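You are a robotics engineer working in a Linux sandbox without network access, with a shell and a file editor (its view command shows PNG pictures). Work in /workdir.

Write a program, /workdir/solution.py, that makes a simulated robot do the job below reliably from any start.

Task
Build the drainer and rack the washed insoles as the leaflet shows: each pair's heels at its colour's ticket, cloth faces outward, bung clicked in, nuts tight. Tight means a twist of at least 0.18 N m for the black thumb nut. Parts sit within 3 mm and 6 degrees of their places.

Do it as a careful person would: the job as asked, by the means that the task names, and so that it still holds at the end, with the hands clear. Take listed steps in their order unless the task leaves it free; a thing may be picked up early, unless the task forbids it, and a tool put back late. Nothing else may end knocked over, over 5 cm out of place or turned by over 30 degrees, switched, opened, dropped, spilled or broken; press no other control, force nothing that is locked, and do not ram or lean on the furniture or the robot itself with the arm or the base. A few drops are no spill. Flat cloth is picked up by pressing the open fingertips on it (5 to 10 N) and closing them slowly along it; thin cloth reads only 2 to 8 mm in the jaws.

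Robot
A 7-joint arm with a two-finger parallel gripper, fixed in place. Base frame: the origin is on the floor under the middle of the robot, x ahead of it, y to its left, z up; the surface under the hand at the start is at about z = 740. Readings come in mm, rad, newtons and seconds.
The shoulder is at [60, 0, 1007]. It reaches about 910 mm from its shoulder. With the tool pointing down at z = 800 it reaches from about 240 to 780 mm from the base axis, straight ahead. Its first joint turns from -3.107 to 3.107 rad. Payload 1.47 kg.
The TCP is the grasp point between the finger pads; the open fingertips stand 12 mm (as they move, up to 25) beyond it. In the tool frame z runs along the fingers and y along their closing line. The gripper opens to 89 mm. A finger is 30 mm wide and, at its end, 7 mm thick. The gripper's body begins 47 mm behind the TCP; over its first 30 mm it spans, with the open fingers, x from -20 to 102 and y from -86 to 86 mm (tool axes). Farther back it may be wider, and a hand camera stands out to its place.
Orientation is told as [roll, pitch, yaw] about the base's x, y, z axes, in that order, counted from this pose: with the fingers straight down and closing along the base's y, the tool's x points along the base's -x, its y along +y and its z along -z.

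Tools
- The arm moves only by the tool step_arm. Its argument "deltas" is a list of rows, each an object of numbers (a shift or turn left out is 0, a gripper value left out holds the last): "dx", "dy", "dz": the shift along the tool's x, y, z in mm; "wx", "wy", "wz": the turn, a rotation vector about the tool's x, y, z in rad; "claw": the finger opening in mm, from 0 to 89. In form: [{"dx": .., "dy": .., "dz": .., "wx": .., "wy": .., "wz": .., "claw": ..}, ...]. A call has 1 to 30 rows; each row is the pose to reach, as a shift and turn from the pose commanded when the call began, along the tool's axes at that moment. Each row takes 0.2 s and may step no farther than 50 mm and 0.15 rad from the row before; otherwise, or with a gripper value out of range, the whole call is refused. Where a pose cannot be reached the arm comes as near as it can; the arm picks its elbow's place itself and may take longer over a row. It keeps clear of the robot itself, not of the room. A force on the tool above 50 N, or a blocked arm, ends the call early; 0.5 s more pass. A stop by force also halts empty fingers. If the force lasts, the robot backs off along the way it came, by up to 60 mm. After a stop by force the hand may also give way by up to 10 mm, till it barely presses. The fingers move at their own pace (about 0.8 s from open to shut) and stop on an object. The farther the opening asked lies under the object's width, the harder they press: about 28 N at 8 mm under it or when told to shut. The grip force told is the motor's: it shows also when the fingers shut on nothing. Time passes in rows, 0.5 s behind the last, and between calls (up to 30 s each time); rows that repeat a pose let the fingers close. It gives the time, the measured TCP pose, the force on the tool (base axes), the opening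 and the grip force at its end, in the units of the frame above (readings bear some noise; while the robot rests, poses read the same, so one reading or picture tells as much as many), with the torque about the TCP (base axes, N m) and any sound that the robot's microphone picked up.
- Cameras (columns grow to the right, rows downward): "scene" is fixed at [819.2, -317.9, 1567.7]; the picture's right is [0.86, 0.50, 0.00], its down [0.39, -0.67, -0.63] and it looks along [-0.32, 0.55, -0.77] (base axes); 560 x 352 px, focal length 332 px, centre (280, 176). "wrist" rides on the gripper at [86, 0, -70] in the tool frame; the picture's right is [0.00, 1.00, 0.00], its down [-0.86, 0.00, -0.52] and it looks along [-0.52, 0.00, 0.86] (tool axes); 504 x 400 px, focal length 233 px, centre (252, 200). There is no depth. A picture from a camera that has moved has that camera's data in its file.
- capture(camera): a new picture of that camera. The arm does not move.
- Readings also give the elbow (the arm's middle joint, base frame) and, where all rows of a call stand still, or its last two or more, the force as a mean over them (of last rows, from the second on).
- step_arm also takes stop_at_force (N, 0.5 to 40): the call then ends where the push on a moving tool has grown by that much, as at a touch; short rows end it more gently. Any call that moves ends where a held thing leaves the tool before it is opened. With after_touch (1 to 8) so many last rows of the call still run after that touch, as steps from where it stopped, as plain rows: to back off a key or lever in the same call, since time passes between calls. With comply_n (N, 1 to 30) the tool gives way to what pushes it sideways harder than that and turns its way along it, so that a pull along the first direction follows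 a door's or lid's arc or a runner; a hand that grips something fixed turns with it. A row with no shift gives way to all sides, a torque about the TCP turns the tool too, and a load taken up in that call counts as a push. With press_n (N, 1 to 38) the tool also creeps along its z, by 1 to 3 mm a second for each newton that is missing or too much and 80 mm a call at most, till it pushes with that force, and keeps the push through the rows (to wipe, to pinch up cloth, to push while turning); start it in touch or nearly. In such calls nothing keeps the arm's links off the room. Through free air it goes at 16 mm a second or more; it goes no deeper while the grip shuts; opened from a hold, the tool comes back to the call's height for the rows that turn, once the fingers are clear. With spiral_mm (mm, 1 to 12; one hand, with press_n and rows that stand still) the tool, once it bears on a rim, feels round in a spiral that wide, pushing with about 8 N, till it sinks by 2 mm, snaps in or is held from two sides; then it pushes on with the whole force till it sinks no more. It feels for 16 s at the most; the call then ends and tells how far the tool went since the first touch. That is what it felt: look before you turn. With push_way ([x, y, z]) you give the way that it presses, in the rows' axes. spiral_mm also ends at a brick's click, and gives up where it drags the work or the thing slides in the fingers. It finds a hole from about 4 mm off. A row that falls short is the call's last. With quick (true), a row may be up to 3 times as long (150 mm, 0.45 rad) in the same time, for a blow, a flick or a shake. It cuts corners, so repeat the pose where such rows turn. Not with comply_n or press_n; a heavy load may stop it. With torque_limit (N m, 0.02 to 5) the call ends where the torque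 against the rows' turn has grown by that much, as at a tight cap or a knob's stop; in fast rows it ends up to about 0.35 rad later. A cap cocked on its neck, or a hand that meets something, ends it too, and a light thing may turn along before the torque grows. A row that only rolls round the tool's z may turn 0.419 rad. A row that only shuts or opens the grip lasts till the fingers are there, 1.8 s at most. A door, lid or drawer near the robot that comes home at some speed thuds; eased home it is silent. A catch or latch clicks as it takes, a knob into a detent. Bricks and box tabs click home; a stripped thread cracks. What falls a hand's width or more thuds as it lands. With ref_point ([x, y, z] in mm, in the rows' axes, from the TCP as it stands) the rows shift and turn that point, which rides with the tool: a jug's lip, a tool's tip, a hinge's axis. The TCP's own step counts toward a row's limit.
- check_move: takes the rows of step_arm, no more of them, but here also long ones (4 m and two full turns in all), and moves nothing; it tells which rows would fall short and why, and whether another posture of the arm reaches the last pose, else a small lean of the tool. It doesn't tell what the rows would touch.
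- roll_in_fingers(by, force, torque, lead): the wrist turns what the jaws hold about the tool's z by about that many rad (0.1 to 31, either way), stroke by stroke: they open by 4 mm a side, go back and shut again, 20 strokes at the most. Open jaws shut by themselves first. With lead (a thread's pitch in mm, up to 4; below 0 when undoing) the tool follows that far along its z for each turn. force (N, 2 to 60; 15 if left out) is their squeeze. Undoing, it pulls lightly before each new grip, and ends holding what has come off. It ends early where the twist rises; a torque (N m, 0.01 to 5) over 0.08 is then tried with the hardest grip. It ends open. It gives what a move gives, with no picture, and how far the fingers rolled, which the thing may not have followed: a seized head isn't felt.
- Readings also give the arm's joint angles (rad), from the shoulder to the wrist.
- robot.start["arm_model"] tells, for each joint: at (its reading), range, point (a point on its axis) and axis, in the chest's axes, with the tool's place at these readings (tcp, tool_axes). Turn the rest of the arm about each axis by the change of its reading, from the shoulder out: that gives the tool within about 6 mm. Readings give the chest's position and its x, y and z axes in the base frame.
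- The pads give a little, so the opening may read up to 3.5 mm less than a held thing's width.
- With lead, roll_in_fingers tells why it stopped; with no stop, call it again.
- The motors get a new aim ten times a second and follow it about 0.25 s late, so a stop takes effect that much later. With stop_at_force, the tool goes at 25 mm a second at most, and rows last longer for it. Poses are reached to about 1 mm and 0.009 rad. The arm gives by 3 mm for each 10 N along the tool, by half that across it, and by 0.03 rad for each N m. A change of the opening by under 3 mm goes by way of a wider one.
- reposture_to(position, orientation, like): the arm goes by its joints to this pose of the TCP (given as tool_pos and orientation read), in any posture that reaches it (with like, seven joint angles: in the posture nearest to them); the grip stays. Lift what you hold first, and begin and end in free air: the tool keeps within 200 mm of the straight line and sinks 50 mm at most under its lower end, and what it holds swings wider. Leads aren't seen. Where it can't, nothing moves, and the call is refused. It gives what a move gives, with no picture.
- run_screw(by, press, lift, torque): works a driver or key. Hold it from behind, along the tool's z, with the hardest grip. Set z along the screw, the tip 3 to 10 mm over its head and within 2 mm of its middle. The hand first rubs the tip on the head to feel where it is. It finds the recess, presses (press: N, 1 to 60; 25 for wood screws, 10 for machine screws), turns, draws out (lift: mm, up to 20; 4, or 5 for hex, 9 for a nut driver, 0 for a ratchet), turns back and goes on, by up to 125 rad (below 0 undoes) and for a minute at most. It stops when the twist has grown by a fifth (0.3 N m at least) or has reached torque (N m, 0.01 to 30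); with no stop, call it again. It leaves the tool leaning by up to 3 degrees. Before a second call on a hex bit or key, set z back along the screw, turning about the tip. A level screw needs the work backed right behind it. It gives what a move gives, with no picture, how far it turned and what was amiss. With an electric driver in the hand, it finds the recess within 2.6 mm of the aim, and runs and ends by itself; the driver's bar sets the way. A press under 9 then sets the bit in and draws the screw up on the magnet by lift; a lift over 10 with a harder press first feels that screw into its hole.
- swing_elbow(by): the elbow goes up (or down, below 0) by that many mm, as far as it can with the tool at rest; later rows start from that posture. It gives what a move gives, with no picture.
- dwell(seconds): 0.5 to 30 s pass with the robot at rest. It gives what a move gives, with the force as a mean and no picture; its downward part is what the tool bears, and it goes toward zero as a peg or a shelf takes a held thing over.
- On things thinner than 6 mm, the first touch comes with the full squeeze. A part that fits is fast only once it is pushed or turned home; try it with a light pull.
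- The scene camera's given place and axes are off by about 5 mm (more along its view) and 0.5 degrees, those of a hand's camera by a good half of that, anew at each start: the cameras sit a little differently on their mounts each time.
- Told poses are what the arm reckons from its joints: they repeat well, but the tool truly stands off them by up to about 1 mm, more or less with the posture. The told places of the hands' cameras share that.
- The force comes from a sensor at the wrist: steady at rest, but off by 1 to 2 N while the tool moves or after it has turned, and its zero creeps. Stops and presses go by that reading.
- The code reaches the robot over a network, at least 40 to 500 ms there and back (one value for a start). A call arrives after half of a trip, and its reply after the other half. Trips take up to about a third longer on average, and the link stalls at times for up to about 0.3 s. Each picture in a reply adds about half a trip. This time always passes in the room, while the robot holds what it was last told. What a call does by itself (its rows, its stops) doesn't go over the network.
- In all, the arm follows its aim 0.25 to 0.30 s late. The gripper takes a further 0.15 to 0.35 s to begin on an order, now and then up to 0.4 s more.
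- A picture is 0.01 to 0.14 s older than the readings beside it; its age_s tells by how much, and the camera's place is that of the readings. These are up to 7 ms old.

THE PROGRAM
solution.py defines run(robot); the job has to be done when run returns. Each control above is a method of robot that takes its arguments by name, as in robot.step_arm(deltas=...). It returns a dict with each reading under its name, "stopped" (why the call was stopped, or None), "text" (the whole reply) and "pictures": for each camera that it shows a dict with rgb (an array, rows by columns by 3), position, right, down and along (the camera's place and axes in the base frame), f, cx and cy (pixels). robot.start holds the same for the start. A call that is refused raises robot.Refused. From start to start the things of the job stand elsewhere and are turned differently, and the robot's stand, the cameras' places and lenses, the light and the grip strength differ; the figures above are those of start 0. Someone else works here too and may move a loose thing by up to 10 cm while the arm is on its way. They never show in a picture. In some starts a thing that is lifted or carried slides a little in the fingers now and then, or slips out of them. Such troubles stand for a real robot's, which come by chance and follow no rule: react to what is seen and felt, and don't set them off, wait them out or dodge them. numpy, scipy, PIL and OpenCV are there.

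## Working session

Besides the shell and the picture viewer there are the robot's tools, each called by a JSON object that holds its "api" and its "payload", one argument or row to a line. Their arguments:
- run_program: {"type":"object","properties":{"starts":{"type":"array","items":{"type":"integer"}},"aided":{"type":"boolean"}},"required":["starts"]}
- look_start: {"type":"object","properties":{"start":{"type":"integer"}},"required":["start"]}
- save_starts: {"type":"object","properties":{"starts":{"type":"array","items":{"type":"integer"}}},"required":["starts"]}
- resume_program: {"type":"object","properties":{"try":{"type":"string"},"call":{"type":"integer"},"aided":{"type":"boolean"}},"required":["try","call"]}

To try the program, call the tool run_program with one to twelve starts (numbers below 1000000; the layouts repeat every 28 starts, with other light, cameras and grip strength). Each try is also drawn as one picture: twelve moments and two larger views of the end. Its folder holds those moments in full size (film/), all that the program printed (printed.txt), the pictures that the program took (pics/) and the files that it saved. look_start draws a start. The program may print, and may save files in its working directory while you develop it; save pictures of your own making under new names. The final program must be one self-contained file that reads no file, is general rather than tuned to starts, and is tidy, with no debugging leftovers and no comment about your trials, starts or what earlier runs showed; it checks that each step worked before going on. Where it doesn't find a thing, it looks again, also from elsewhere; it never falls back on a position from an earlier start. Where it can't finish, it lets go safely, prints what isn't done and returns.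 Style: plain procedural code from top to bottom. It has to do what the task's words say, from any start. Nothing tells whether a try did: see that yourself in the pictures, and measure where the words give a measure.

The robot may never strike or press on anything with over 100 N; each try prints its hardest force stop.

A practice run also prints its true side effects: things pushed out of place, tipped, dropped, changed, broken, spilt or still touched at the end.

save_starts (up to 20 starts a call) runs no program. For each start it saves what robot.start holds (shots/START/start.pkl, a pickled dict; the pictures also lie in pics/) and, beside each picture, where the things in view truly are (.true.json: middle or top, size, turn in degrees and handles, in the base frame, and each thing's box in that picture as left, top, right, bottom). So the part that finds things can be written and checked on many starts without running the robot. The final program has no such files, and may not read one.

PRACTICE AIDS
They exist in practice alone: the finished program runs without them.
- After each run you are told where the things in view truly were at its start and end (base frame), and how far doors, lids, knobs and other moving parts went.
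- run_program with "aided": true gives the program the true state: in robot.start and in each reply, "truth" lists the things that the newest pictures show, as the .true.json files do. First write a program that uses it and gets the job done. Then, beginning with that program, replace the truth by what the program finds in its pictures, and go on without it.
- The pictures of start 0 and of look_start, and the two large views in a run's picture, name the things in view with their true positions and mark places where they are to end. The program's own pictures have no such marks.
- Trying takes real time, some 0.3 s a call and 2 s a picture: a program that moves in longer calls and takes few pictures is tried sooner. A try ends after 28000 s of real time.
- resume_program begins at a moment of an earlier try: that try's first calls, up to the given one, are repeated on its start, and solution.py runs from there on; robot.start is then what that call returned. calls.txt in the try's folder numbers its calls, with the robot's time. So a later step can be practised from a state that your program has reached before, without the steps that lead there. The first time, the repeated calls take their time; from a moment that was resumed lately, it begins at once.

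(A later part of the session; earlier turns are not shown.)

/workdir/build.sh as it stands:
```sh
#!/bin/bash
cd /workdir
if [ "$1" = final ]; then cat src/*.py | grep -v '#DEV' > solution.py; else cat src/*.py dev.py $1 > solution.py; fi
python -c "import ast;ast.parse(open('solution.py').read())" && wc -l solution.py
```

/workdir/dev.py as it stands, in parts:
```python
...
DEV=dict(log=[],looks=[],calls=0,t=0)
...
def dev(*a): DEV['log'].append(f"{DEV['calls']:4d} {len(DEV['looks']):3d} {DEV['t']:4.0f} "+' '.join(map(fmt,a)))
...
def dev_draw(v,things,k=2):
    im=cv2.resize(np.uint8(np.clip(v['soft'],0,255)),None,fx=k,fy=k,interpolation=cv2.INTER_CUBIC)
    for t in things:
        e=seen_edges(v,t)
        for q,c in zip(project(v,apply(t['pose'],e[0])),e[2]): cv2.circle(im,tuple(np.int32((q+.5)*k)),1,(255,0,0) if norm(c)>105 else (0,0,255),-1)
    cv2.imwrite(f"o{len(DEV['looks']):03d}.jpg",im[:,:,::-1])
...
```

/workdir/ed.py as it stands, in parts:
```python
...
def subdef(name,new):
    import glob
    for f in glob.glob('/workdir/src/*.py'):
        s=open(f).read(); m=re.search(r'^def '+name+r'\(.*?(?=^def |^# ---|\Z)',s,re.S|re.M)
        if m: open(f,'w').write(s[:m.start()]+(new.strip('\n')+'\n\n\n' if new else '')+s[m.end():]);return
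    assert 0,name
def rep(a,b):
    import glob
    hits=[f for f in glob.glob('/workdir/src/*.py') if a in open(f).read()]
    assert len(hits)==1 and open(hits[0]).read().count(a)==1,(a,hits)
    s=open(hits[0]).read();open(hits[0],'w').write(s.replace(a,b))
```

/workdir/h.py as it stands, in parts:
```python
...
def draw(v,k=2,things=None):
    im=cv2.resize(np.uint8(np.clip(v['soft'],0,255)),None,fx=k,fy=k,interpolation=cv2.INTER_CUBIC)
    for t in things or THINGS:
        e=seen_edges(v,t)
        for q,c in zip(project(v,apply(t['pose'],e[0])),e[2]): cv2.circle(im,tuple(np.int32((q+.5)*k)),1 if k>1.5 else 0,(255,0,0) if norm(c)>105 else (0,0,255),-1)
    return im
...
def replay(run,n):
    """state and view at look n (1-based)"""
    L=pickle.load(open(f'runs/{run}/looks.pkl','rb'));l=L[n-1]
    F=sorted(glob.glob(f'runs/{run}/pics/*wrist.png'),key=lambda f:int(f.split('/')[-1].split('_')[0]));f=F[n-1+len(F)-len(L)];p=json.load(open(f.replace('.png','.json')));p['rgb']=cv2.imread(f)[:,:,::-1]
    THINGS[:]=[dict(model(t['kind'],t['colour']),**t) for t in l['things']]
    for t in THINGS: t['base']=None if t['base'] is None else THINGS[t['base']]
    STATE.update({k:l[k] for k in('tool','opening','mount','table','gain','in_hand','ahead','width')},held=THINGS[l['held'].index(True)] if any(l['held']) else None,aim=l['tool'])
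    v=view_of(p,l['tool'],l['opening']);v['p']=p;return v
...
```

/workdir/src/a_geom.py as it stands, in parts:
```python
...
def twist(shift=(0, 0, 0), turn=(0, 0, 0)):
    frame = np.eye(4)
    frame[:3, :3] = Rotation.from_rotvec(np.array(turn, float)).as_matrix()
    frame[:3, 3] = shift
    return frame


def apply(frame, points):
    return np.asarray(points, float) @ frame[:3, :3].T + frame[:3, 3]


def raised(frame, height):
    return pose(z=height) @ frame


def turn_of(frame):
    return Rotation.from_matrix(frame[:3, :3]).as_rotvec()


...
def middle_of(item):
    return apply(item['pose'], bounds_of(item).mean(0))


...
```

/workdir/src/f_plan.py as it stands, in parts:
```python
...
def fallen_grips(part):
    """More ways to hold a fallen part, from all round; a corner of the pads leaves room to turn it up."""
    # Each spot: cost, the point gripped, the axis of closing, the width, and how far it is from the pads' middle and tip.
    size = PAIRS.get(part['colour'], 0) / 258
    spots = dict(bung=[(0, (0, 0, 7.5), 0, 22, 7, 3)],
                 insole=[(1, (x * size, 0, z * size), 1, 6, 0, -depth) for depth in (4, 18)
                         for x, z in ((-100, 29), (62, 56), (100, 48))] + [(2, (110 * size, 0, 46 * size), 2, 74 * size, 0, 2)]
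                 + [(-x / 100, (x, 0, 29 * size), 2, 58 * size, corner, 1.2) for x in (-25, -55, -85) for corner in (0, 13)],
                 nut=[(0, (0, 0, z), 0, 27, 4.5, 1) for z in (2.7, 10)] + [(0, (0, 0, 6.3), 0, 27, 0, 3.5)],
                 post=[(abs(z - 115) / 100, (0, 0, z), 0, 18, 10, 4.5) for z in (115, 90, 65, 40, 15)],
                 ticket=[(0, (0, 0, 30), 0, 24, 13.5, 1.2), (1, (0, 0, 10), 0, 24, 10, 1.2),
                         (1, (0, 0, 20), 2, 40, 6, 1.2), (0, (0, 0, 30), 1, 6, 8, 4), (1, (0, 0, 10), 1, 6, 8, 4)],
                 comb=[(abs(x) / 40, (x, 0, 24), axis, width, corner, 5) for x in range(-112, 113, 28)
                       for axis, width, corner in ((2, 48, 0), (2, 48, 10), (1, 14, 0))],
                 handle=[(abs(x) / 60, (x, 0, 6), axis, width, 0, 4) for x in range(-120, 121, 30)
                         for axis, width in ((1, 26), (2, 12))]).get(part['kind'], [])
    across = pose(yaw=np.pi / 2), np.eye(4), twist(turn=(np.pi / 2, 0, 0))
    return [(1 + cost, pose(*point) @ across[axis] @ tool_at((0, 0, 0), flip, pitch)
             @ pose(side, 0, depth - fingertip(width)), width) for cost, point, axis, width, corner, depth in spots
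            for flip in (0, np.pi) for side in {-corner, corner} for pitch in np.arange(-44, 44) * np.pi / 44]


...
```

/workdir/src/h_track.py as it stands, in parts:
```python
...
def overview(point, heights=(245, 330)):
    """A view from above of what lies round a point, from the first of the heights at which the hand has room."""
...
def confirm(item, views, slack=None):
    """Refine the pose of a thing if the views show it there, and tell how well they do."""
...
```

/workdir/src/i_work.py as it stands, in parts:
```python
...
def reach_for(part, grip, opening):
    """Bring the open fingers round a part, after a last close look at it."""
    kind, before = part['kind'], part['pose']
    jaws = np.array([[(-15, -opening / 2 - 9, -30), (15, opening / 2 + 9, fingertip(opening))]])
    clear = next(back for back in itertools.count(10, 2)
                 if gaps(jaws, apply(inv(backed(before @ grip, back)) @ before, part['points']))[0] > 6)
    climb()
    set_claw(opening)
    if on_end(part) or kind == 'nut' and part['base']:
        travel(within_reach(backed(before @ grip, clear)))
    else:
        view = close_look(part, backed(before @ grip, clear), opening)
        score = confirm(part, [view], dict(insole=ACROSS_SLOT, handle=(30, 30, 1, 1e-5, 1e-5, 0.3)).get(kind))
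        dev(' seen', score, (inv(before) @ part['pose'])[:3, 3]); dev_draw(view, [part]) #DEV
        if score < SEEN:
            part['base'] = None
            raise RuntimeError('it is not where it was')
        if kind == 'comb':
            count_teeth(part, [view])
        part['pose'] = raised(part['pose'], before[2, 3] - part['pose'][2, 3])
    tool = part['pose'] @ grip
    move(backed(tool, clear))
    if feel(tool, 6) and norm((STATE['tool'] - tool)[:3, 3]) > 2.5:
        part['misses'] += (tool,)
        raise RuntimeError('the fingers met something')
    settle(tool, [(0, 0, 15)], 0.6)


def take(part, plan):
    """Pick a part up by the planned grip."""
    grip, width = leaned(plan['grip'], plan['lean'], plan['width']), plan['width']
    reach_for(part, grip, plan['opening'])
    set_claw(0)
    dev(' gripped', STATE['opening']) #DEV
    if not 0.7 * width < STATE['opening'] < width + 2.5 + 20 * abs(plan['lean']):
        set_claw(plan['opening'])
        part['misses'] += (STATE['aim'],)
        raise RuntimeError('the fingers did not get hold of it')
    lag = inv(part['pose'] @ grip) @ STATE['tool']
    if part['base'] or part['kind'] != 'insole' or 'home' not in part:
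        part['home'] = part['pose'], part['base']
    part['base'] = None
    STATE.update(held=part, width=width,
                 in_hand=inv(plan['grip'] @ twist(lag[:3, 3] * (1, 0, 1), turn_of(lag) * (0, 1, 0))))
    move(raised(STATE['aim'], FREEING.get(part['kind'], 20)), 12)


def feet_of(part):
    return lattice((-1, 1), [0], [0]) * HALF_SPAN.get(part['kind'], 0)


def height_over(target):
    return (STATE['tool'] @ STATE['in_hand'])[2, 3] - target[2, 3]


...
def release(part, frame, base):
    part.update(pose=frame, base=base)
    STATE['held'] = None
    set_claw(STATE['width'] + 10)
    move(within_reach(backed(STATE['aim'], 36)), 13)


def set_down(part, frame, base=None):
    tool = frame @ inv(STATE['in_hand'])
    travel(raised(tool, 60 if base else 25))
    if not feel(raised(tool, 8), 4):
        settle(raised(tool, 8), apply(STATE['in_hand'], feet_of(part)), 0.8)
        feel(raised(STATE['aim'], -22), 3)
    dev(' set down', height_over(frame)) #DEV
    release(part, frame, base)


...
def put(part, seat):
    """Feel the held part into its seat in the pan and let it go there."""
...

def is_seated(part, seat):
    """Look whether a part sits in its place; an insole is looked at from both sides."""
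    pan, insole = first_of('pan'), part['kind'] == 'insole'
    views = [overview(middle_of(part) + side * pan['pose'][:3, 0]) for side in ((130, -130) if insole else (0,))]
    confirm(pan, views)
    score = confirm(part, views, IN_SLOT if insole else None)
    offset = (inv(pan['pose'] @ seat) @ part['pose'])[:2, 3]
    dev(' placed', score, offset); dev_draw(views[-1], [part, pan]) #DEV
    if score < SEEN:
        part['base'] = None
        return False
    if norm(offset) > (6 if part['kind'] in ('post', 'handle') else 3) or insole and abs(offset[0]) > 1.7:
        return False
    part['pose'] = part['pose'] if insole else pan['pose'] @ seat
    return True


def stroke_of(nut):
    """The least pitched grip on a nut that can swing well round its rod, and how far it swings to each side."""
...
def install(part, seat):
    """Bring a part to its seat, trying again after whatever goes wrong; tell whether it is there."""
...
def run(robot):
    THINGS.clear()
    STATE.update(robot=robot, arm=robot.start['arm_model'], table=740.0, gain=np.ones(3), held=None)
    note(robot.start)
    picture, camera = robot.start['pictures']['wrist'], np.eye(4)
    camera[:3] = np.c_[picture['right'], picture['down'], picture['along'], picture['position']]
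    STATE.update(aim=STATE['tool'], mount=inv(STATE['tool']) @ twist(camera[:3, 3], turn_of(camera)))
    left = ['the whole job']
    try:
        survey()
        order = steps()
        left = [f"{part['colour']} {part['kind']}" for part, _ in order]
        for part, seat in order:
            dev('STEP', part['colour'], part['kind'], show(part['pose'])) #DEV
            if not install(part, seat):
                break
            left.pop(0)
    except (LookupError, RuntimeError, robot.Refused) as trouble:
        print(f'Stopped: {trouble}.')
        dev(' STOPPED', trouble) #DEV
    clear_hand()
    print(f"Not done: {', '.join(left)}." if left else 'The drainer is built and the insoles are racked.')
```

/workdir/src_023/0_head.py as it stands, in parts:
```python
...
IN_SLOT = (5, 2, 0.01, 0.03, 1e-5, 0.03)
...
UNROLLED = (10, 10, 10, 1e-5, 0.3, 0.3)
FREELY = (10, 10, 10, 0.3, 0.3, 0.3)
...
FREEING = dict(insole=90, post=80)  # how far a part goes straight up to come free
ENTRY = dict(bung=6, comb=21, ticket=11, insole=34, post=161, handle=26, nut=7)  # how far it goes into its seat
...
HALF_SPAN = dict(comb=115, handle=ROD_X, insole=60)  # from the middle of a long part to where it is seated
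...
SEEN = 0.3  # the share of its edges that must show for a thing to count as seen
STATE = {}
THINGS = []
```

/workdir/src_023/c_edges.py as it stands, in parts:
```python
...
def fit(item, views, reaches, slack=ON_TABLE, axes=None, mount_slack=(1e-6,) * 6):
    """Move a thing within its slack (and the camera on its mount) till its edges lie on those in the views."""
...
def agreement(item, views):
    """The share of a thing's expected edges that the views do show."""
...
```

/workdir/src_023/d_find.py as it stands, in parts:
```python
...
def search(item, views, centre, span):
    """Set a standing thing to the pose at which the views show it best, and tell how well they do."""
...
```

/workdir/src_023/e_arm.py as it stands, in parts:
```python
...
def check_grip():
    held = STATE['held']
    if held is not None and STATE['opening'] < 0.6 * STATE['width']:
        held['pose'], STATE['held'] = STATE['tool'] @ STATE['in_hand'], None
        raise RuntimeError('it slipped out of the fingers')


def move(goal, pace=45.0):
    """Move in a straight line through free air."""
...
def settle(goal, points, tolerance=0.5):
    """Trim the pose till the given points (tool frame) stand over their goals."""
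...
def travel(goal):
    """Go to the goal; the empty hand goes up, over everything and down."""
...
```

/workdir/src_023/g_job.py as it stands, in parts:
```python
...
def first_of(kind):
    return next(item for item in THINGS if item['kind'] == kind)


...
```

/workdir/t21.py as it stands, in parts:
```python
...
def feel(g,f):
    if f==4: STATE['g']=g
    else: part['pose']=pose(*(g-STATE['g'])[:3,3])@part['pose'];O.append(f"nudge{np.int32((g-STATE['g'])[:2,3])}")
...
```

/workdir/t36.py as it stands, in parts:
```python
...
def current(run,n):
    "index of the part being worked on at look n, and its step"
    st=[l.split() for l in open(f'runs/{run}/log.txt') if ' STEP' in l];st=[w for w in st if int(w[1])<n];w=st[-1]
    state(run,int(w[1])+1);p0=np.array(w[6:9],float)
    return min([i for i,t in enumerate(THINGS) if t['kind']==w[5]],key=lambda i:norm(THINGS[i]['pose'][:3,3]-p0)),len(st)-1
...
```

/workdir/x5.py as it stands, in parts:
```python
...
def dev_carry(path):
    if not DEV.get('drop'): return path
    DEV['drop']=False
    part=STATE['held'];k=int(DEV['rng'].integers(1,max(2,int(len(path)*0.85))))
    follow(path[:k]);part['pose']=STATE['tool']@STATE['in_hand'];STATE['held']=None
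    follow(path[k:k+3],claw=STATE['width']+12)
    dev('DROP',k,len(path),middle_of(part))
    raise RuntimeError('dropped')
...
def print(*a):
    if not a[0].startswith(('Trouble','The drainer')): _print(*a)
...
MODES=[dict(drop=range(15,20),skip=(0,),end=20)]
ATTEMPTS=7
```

View /workdir/v/a.png

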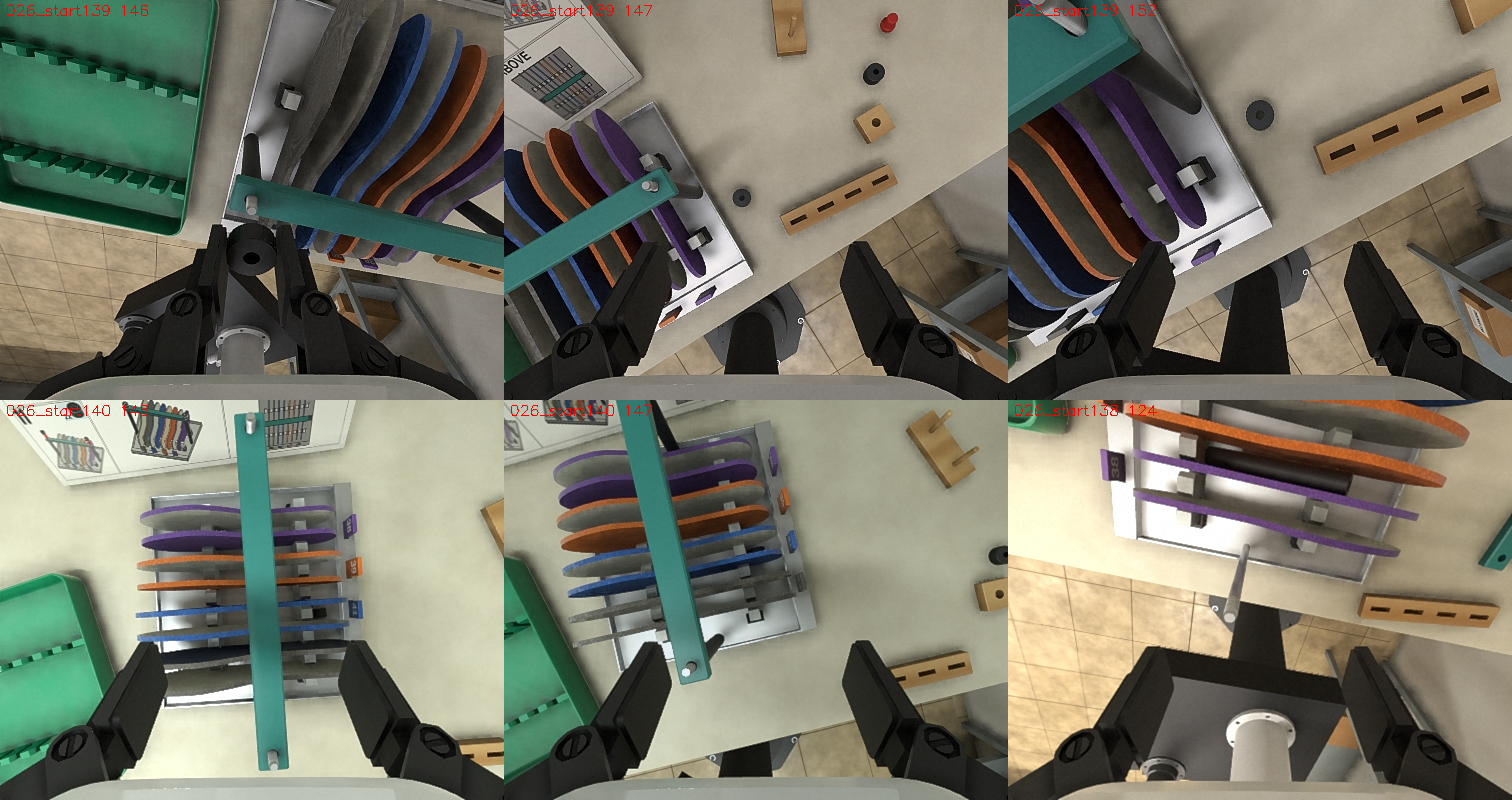

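```bash
cd /workdir && cp -r src src_026 && cat ed.py mkres.py && python - <<'E'
from ed import *
rep('''    if score < SEEN:
        part['base'] = None
        return False
    if norm(offset)''','''    level = part['pose']
    for end in (-1, 1) if kind in ('comb', 'handle') else ():
        # One end may have stayed on top of its bracket or rod.
        part['pose'] = pan['pose'] @ seat @ twist((0, 0, ENTRY[kind] / 2), (0, end * ENTRY[kind] / 2 / HALF_SPAN[kind], 0))
        if confirm(part, views) > max(score, SEEN):
            dev(' TILTED', agreement(part, views)) #DEV
            return False
        dev('  not tilted', agreement(part, views)) #DEV
    part['pose'] = level
    if score < SEEN:
        part['base'] = None
        return False
    if norm(offset)''')
rep('''    pan, insole = first_of('pan'), part['kind'] == 'insole'
''','''    pan, kind, insole = first_of('pan'), part['kind'], part['kind'] == 'insole'
''')
rep("(6 if part['kind'] in ('post', 'handle') else 3)","(6 if kind in ('post', 'handle') else 3)")
rep('''def take(part, plan):
    """Pick a part up by the planned grip."""''','''def take(part, plan, lift=None):
    """Pick a part up by the planned grip."""''')
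rep("move(raised(STATE['aim'], FREEING.get(part['kind'], 20)), 12)","move(raised(STATE['aim'], lift or FREEING.get(part['kind'], 20)), 12)")
subdef('set_down','''def touch_down(part, frame, base):
    tool = frame @ inv(STATE['in_hand'])
    if not feel(raised(tool, 8), 4):
        settle(raised(tool, 8), apply(STATE['in_hand'], feet_of(part)), 0.8)
        feel(raised(STATE['aim'], -22), 3)
    dev(' set down', height_over(frame)) #DEV
    release(part, frame, base)


def set_down(part, frame, base=None):
    travel(raised(frame @ inv(STATE['in_hand']), 60 if base else 25))
    touch_down(part, frame, base)
''')
rep('''            take(part, plan)
            put(part, place)
''','''            if kind == 'insole' and part['base'] is pan:
                take(part, plan, 8)  # it need only slide along its slots
                touch_down(part, plan['target'], pan)
            else:
                take(part, plan)
                put(part, place)
''')
rep('''        held['pose'], STATE['held'] = STATE['tool'] @ STATE['in_hand'], None
''','''        held['pose'] = STATE['tool'] @ STATE['in_hand']
        STATE.update(held=None, fell=True)
''')
rep("gain=np.ones(3), held=None)","gain=np.ones(3), held=None, fell=False)")
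rep('''            left.pop(0)
''','''            left.pop(0)
        # What fell on the rack may have pushed an insole along its slots.
        for part, seat in order if STATE['fell'] and not left else []:
            dev('STEP again', part['kind']) #DEV
            if part['kind'] == 'insole' and not is_seated(part, seat) and not (part['base'] and install(part, seat)):
                left.append(f"{part['colour']} insole")
''')
rep('''nut=[(0, (0, 0, z), 0, 27, 4.5, 1) for z in (2.7, 10)] + [(0, (0, 0, 6.3), 0, 27, 0, 3.5)],''',
    '''nut=[(1.5, (0, 0, z), 0, 27, 4.5, 1) for z in (2.7, 10)]
                 + [(0, (0, 0, 6.3), 0, 27, corner, 3.5) for corner in (0, 7)],''')
E
grep -n "^def run" -A32 src/i_work.py; cat res.py | cut -c1-250
```

```text
import re
def sub(f,a,b,n=1):
    f='/workdir/'+f;s=open(f).read(); assert s.count(a)>=1,(f,a); open(f,'w').write(s.replace(a,b) if n==0 else s.replace(a,b,n))
def subdef(name,new):
    import glob
    for f in glob.glob('/workdir/src/*.py'):
        s=open(f).read(); m=re.search(r'^def '+name+r'\(.*?(?=^def |^# ---|\Z)',s,re.S|re.M)
        if m: open(f,'w').write(s[:m.start()]+(new.strip('\n')+'\n\n\n' if new else '')+s[m.end():]);return
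    assert 0,name
def rep(a,b):
    import glob
    hits=[f for f in glob.glob('/workdir/src/*.py') if a in open(f).read()]
    assert len(hits)==1 and open(hits[0]).read().count(a)==1,(a,hits)
    s=open(hits[0]).read();open(hits[0],'w').write(s.replace(a,b))
"""mkres.py RUN LOOK NDONE : writes res.py that restores the state of that look and skips NDONE steps"""
import sys,pickle,base64
run,n,done=sys.argv[1],int(sys.argv[2]),int(sys.argv[3])
l=pickle.load(open(f'runs/{run}/looks.pkl','rb'))[n-1]
st=pickle.load(open('shots/0/start.pkl','rb'))
pic={k:v for k,v in st['pictures']['wrist'].items() if k!='rgb'}
open('res.py','w').write(f'''
import base64
_L,_ARM,_PIC=pickle.loads(base64.b64decode({base64.b64encode(pickle.dumps((l,st['arm_model'],pic)))!r}))
def survey():
    THINGS[:]=[dict(model(t['kind'],t['colour']),**t) for t in _L['things']]
    for t in THINGS: t['base']=None if t['base'] is None else THINGS[t['base']]
    STATE.update({{k:_L[k] for k in('mount','table','gain','in_hand','ahead','width','spread')}})
_steps=steps
def steps():
    s=_steps()
    for p,seat in s[:{done}]: p.update(pose=first_of('pan')['pose']@seat,base=first_of('pan'))
    return s[{done}:]
_run2=run
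def run(robot):
    robot.start.update(robot.dwell(seconds=0.5));robot.start.update(arm_model=_ARM,pictures=dict(wrist=_PIC))
    _run2(robot)
''')
433:def run(robot):
434-    THINGS.clear()
435-    STATE.update(robot=robot, arm=robot.start['arm_model'], table=740.0, gain=np.ones(3), held=None, fell=False)
436-    note(robot.start)
437-    picture, camera = robot.start['pictures']['wrist'], np.eye(4)
438-    camera[:3] = np.c_[picture['right'], picture['down'], picture['along'], picture['position']]
439-    STATE.update(aim=STATE['tool'], mount=inv(STATE['tool']) @ twist(camera[:3, 3], turn_of(camera)))
440-    left = ['the whole job']
441-    try:
442-        survey()
443-        order = steps()
444-        left = [f"{part['colour']} {part['kind']}" for part, _ in order]
445-        for part, seat in order:
446-            dev('STEP', part['colour'], part['kind'], show(part['pose'])) #DEV
447-            if not install(part, seat):
448-                break
449-            left.pop(0)
450-        # What fell on the rack may have pushed an insole along its slots.
451-        for part, seat in order if STATE['fell'] and not left else []:
452-            dev('STEP again', part['kind']) #DEV
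453-            if part['kind'] == 'insole' and not is_seated(part, seat) and not (part['base'] and install(part, seat)):
454-                left.append(f"{part['colour']} insole")
455-    except (LookupError, RuntimeError, robot.Refused) as trouble:
456-        print(f'Stopped: {trouble}.')
457-        dev(' STOPPED', trouble) #DEV
458-    clear_hand()
459-    print(f"Not done: {', '.join(left)}." if left else 'The drainer is built and the insoles are racked.')

import base64
_L,_ARM,_PIC=pickle.loads(base64.b64decode(b'gASVIB4AAAAAAAB9lCiMBHRvb2yUjBZudW1weS5fY29yZS5tdWx0aWFycmF5lIwMX3JlY29uc3RydWN0lJOUjAVudW1weZSMB25kYXJyYXmUk5RLAIWUQwFilIeUUpQoSwFLBEsEhpRoBYwFZHR5cGWUk5SMAmY4lImIh5RSlChLA4wBPJROTk5K/////0r/////SwB0lGKJQ
def survey():
    THINGS[:]=[dict(model(t['kind'],t['colour']),**t) for t in _L['things']]
    for t in THINGS: t['base']=None if t['base'] is None else THINGS[t['base']]
    STATE.update({k:_L[k] for k in('mount','table','gain','in_hand','ahead','width','spread')})
_steps=steps
def steps():
    s=_steps()
    for p,seat in s[:17]: p.update(pose=first_of('pan')['pose']@seat,base=first_of('pan'))
    return s[17:]
_run2=run
def run(robot):
    robot.start.update(robot.dwell(seconds=0.5));robot.start.update(arm_model=_ARM,pictures=dict(wrist=_PIC))
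    _run2(robot)
```

```bash
cd /workdir && cat h.py; ls runs | tr '\n' ' '
```

```text
import pickle,time,sys,glob
for f in sorted(glob.glob('/workdir/src/*.py')): exec(compile(open(f).read(),f,'exec'))
exec(open('/workdir/dev.py').read())
from u import save,grid
np.set_printoptions(suppress=True,precision=2,linewidth=190)
def T4(R,p):
    H=np.eye(4);H[:3,:3]=Rotation.from_matrix(R).as_matrix();H[:3,3]=p;return H
def load9(s):
    P,T=pickle.load(open(f'runs/009_start{s}/pics.pkl','rb'))
    THINGS.clear();STATE.update(table=740.,gain=np.ones(3))
    p=P[0];STATE['mount']=inv(T4(p['tR'],p['tp']))@T4(np.c_[p['right'],p['down'],p['along']],p['position'])
    return [view_of(p,T4(p['tR'],p['tp']),p['w']) for p in P],T
def draw(v,k=2,things=None):
    im=cv2.resize(np.uint8(np.clip(v['soft'],0,255)),None,fx=k,fy=k,interpolation=cv2.INTER_CUBIC)
    for t in things or THINGS:
        e=seen_edges(v,t)
        for q,c in zip(project(v,apply(t['pose'],e[0])),e[2]): cv2.circle(im,tuple(np.int32((q+.5)*k)),1 if k>1.5 else 0,(255,0,0) if norm(c)>105 else (0,0,255),-1)
    return im
def show(f): return f'{f[0,3]:.1f} {f[1,3]:.1f} {f[2,3]:.1f} {np.degrees(yaw_of(f)):.1f}'
import json,os
def replay(run,n):
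    """state and view at look n (1-based)"""
    L=pickle.load(open(f'runs/{run}/looks.pkl','rb'));l=L[n-1]
    F=sorted(glob.glob(f'runs/{run}/pics/*wrist.png'),key=lambda f:int(f.split('/')[-1].split('_')[0]));f=F[n-1+len(F)-len(L)];p=json.load(open(f.replace('.png','.json')));p['rgb']=cv2.imread(f)[:,:,::-1]
    THINGS[:]=[dict(model(t['kind'],t['colour']),**t) for t in l['things']]
    for t in THINGS: t['base']=None if t['base'] is None else THINGS[t['base']]
    STATE.update({k:l[k] for k in('tool','opening','mount','table','gain','in_hand','ahead','width')},held=THINGS[l['held'].index(True)] if any(l['held']) else None,aim=l['tool'])
    v=view_of(p,l['tool'],l['opening']);v['p']=p;return v
AM=pickle.load(open('shots/0/start.pkl','rb'))['arm_model']
def fk(q):
    T=np.eye(4)
    for a,b,p,x in zip(q,AM['at'],AM['point'],AM['axis']): T=T@pose(*p)@twist(turn=unit(np.array(x))*(a-b))@pose(*-np.array(p))
    return pose(z=1007)@T@T4(np.array(AM['tool_axes']).T,AM['tcp'])
def state(run,n):
    l=pickle.load(open(f'runs/{run}/looks.pkl','rb'))[n-1]
    THINGS[:]=[dict(model(t['kind'],t['colour']),**t) for t in l['things']]
    for t in THINGS: t['base']=None if t['base'] is None else THINGS[t['base']]
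    STATE.update({k:l[k] for k in('tool','opening','mount','table','gain','in_hand','ahead','width','spread')},held=None,aim=l['tool'],arm=AM)
002_start1 004_start1 005_start1 006_start1 007_start1 008_start0 008_start2 008_start3 008_start6 009_start0 009_start1 009_start10 009_start11 009_start2 009_start3 009_start4 009_start5 009_start6 009_start7 009_start8 009_start9 010_start2 010_start7 011_start2 012_start2 013_start2 014_start2 015_start0 015_start1 015_start10 015_start11 015_start13 015_start3 015_start4 015_start5 015_start6 015_start7 015_start8 015_start9 016_start0 016_start11 016_start13 016_start24 016_start3 016_start4 016_start5 016_start6 016_start7 017_start0 017_start11 017_start12 017_start14 017_start15 017_start16 017_start17 017_start2 017_start24 017_start9 018_start17 019_start14 019_start18 019_start19 019_start20 019_start21 019_start22 019_start23 019_start24 019_start25 019_start26 019_start27 019_start3 020_start104 020_start109 020_start112 020_start113 020_start114 020_start117 020_start120 020_start121 021_start18 021_start20 021_start21 021_start22 021_start25 021_start26 021_start27 021_start28 021_start29 021_start3 021_start30 021_start9 022_start26 023_start131 023_start132 023_start133 023_start134 023_start135 023_start136 024_start131 024_start132 024_start133 024_start134 024_start135 024_start136 025_start131 025_start132 025_start133 025_start134 025_start136 025_start137 026_start138 026_start139 026_start140 026_start141 026_start142 026_start143 
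```

```bash
cd /workdir && export OMP_NUM_THREADS=1 && cat > t40.py <<'E'
exec(open('h.py').read())
for run in sorted(glob.glob('runs/02[156]_*')):
    r=run[5:];o=r
    for l in open(run+'/log.txt'):
        w=l.split()
        if len(w)>5 and w[3]=='STEP': kind=w[5]
        if len(w)>4 and w[3]=='placed' and kind in('comb','handle'):
            v=replay(r,int(w[1]));pan=first_of('pan');overview=lambda p:v
            part=[t for t in THINGS if t['kind']==kind and t['base'] is pan][-1]
            DEV['log'].clear();ok=is_seated(part,inv(pan['pose'])@part['pose'])
            o+=f' | {kind[0]} {int(ok)} '+' '.join(re.search(r'(placed|tilted|TILTED) (\S+)',x)[2] for x in DEV['log'])
    print(o)
E
timeout 500 python t40.py
```

```text
021_start18 | c 1 0.66 0.53 0.52
021_start20 | c 1 0.61 0.49 0.50 | c 1 0.54 0.35 0.38
021_start21 | c 1 0.69 0.56 0.54 | c 1 0.71 0.55 0.51 | h 1 0.58 0.41 0.36
021_start22 | c 1 0.61 0.53 0.53 | c 1 0.48 0.15 0.18 | h 1 0.38 0.15 0.15
021_start25 | c 1 0.66 0.50 0.53 | c 1 0.67 0.53 0.53 | h 1 0.58 0.33 0.32
021_start26 | c 1 0.67 0.57 0.53 | c 1 0.67 0.59 0.53
021_start27 | c 1 0.69 0.59 0.56 | c 1 0.56 0.41 0.41
021_start28 | c 1 0.65 0.52 0.56 | c 1 0.65 0.52 0.51 | h 1 0.56 0.12 0.40
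021_start29 | c 1 0.64 0.51 0.52 | c 1 0.49 0.19 0.32 | h 1 0.38 0.21 0.30
021_start3 | c 0 0.56 0.57 | c 1 0.51 0.30 0.34 | h 1 0.48 0.27 0.34
021_start30 | c 1 0.66 0.54 0.53 | c 1 0.58 0.41 0.40 | h 1 0.61 0.40 0.36
021_start9 | c 1 0.62 0.50 0.51 | c 1 0.53 0.36 0.38 | h 1 0.55 0.31 0.36
025_start131 | c 1 0.68 0.54 0.55 | c 1 0.59 0.39 0.37
025_start132 | c 1 0.64 0.50 0.52 | c 1 0.55 0.38 0.38
025_start133 | c 1 0.64 0.52 0.51 | c 1 0.66 0.47 0.48
025_start134 | c 1 0.65 0.55 0.57 | c 1 0.50 0.16 0.17
025_start136 | c 1 0.70 0.55 0.54 | c 1 0.70 0.56 0.56
025_start137 | c 1 0.65 0.54 0.52 | c 1 0.66 0.51 0.54
026_start138 | c 1 0.67 0.60 0.53 | c 1 0.65 0.51 0.52 | h 1 0.41 0.05 0.40
026_start139 | c 1 0.70 0.56 0.55 | c 1 0.58 0.42 0.39 | h 1 0.56 0.36 0.32
026_start140 | c 1 0.69 0.55 0.60 | c 1 0.68 0.54 0.61 | h 1 0.62 0.15 0.44
026_start141 | c 1 0.60 0.52 0.49 | c 1 0.51 0.32 0.32 | h 1 0.45 0.32 0.33
026_start142 | c 1 0.64 0.53 0.52 | c 1 0.55 0.39 0.37 | h 1 0.57 0.27 0.31
026_start143 | c 1 0.66 0.55 0.56 | c 1 0.42 0.34 0.36 | h 1 0.56 0.19 0.22
```

```bash
cd /workdir && export OMP_NUM_THREADS=1 && cat > t41.py <<'E'
exec(open('h.py').read())
r='026_start143'
vs=[replay(r,n) for n in (32,36,40,44,28)];v=vs[-1];pan=first_of('pan');part=[t for t in THINGS if t['kind']=='comb'][-1];P=part['pose'];ims=[]
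for end in(-1,1):
    part['pose']=P@twist((0,0,10.5),(0,end*.09,0));print(agreement(part,[v]));ims.append(draw(v,4,[part])[480:900,500:1600])
    print(fit(part,vs,(6,4,3,2),FREELY,part['pose']),agreement(part,[v]),(inv(P)@part['pose'])[:3,3],turn_of(inv(P)@part['pose']));ims.append(draw(v,4,[part])[480:900,500:1600])
cv2.imwrite('v/a.png',np.vstack(ims[:3])[:,:,::-1])
E
timeout 500 python t41.py
```

```text
0.3278394625661879
0.700886025718921 0.5407167471272921 [ 3.51  0.32 10.2 ] [-0.   -0.09 -0.  ]
0.22099112970920576
0.7047005576255444 0.5441073314937529 [ 3.67  0.33 10.4 ] [-0.   -0.09 -0.  ]
```

View /workdir/v/a.png

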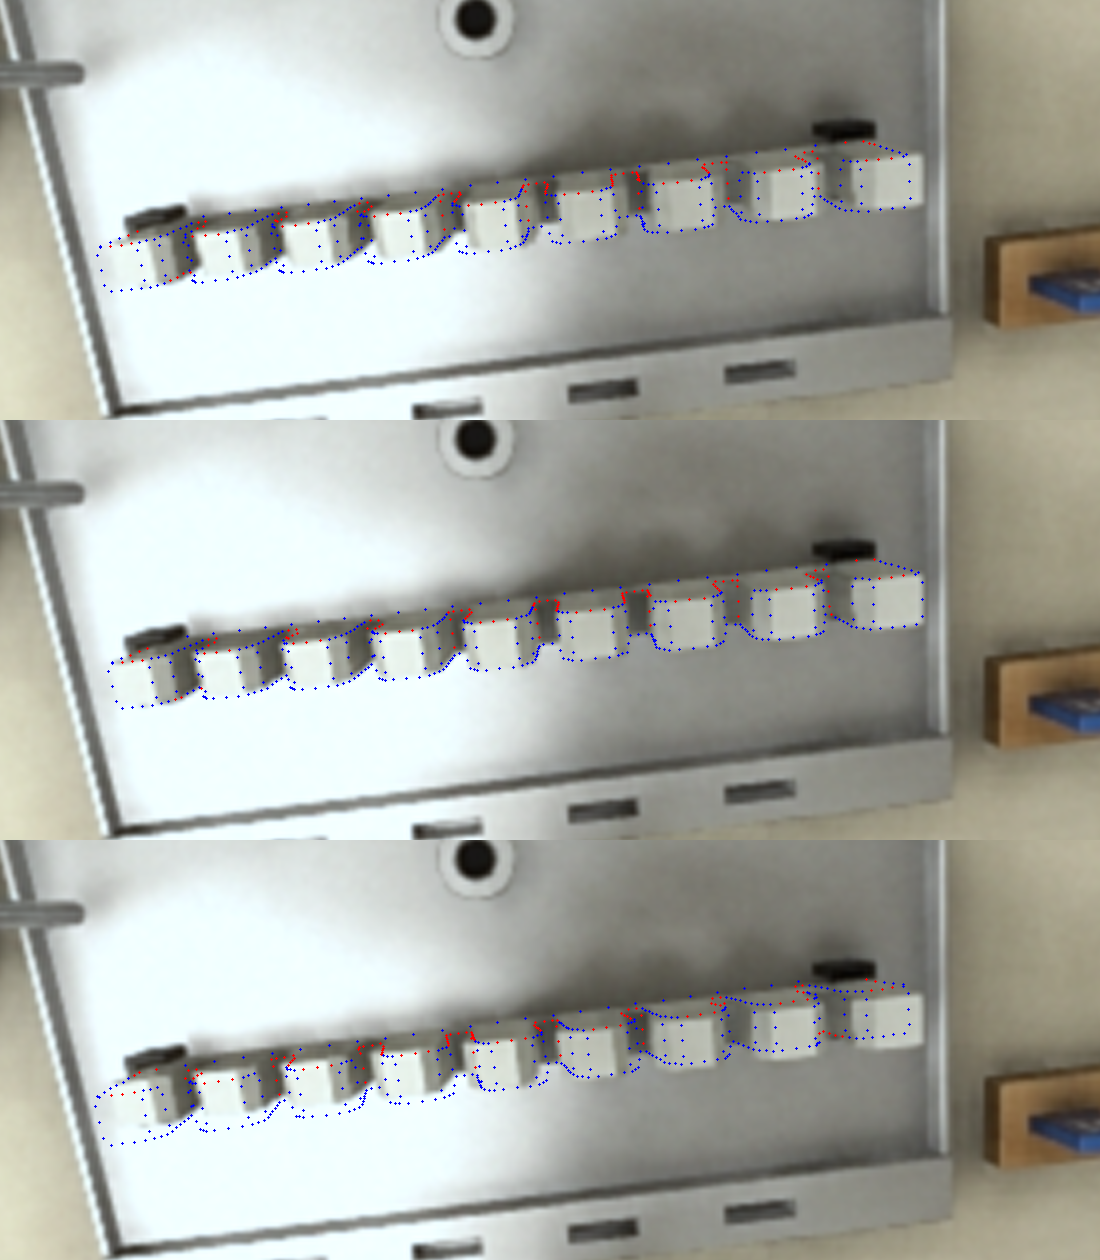

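```bash
cd /workdir && export OMP_NUM_THREADS=1 && python - <<'E'
from ed import *
subdef('is_seated','''def is_seated(part, seat):
    """Look whether a part sits in its place; a long one, which may have an end up, is looked at from both sides."""
    pan, kind = first_of('pan'), part['kind']
    views = [overview(middle_of(part) + side * part['pose'][:3, 1]) for side in ((-130, 130) if kind in HALF_SPAN else [0])]
    confirm(pan, views)
    for _ in range(2):
        score = confirm(part, views, dict(insole=IN_SLOT, comb=UNROLLED, handle=UNROLLED).get(kind))
    offset = inv(pan['pose'] @ seat) @ part['pose']
    dev(' placed', score, offset[:3, 3], apply(offset, feet_of(part))[:, 2]); dev_draw(views[-1], [part, pan]) #DEV
    if score < SEEN:
        part['base'] = None
        return False
    allowed = dict(insole=(1.7, 3), post=(5, 5), handle=(8, 5)).get(kind, 3)
    if np.any(abs(offset[:2, 3]) > allowed) or apply(offset, feet_of(part))[:, 2].max() > 9:
        return False
    part['pose'] = part['pose'] if kind == 'insole' else pan['pose'] @ seat
    return True
''')
E
cat > t41.py <<'E'
exec(open('h.py').read())
for r in ('026_start143','026_start142'):
  for pair in ((32,28),(40,28),(44,28)):
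    vs=[replay(r,n) for n in pair];v=vs[-1];pan=first_of('pan');part=[t for t in THINGS if t['kind']=='comb'][-1];it=iter(vs);overview=lambda p:next(it)
    DEV['log'].clear();print(is_seated(part,inv(pan['pose'])@part['pose']),DEV['log'])
E
timeout 500 python t41.py
sed -i 's/^MODES=.*/MODES=[dict(drop=range(0,7),end=7)]/; s/^ATTEMPTS=7/ATTEMPTS=9/; s/follow(path\[:k\]);part/STATE["fell"]=DEV["step"]>7;follow(path[:k]);part/' x5.py; ./build.sh x5.py
```

```text
False ['   0   0    0  placed 0.56 [ 2.35 -0.08 6.96] [ 1.37 12.55]']
False ['   0   0    0  placed 0.64 [3.7 0.1 9.74] [ 0.02 19.46]']
False ['   0   0    0  placed 0.65 [ 3.94 0.1 10.45] [-0.3 21.19]']
True ['   0   0    0  placed 0.59 [-0.43 -0.13 -0.51] [-0.36 -0.66]']
True ['   0   0    0  placed 0.42 [-0.03 0.05 0.25] [-0.04 0.54]']
True ['   0   0    0  placed 0.41 [-0.25 -0.17 0.14] [-0.06 0.34]']
1936 solution.py
```

```bash
cd /workdir && sed -i 's/\[:, 2\].max() > 9:/[:, 2].max() > 7:/' src/i_work.py && ./build.sh x5.py
```

```text
1936 solution.py
```

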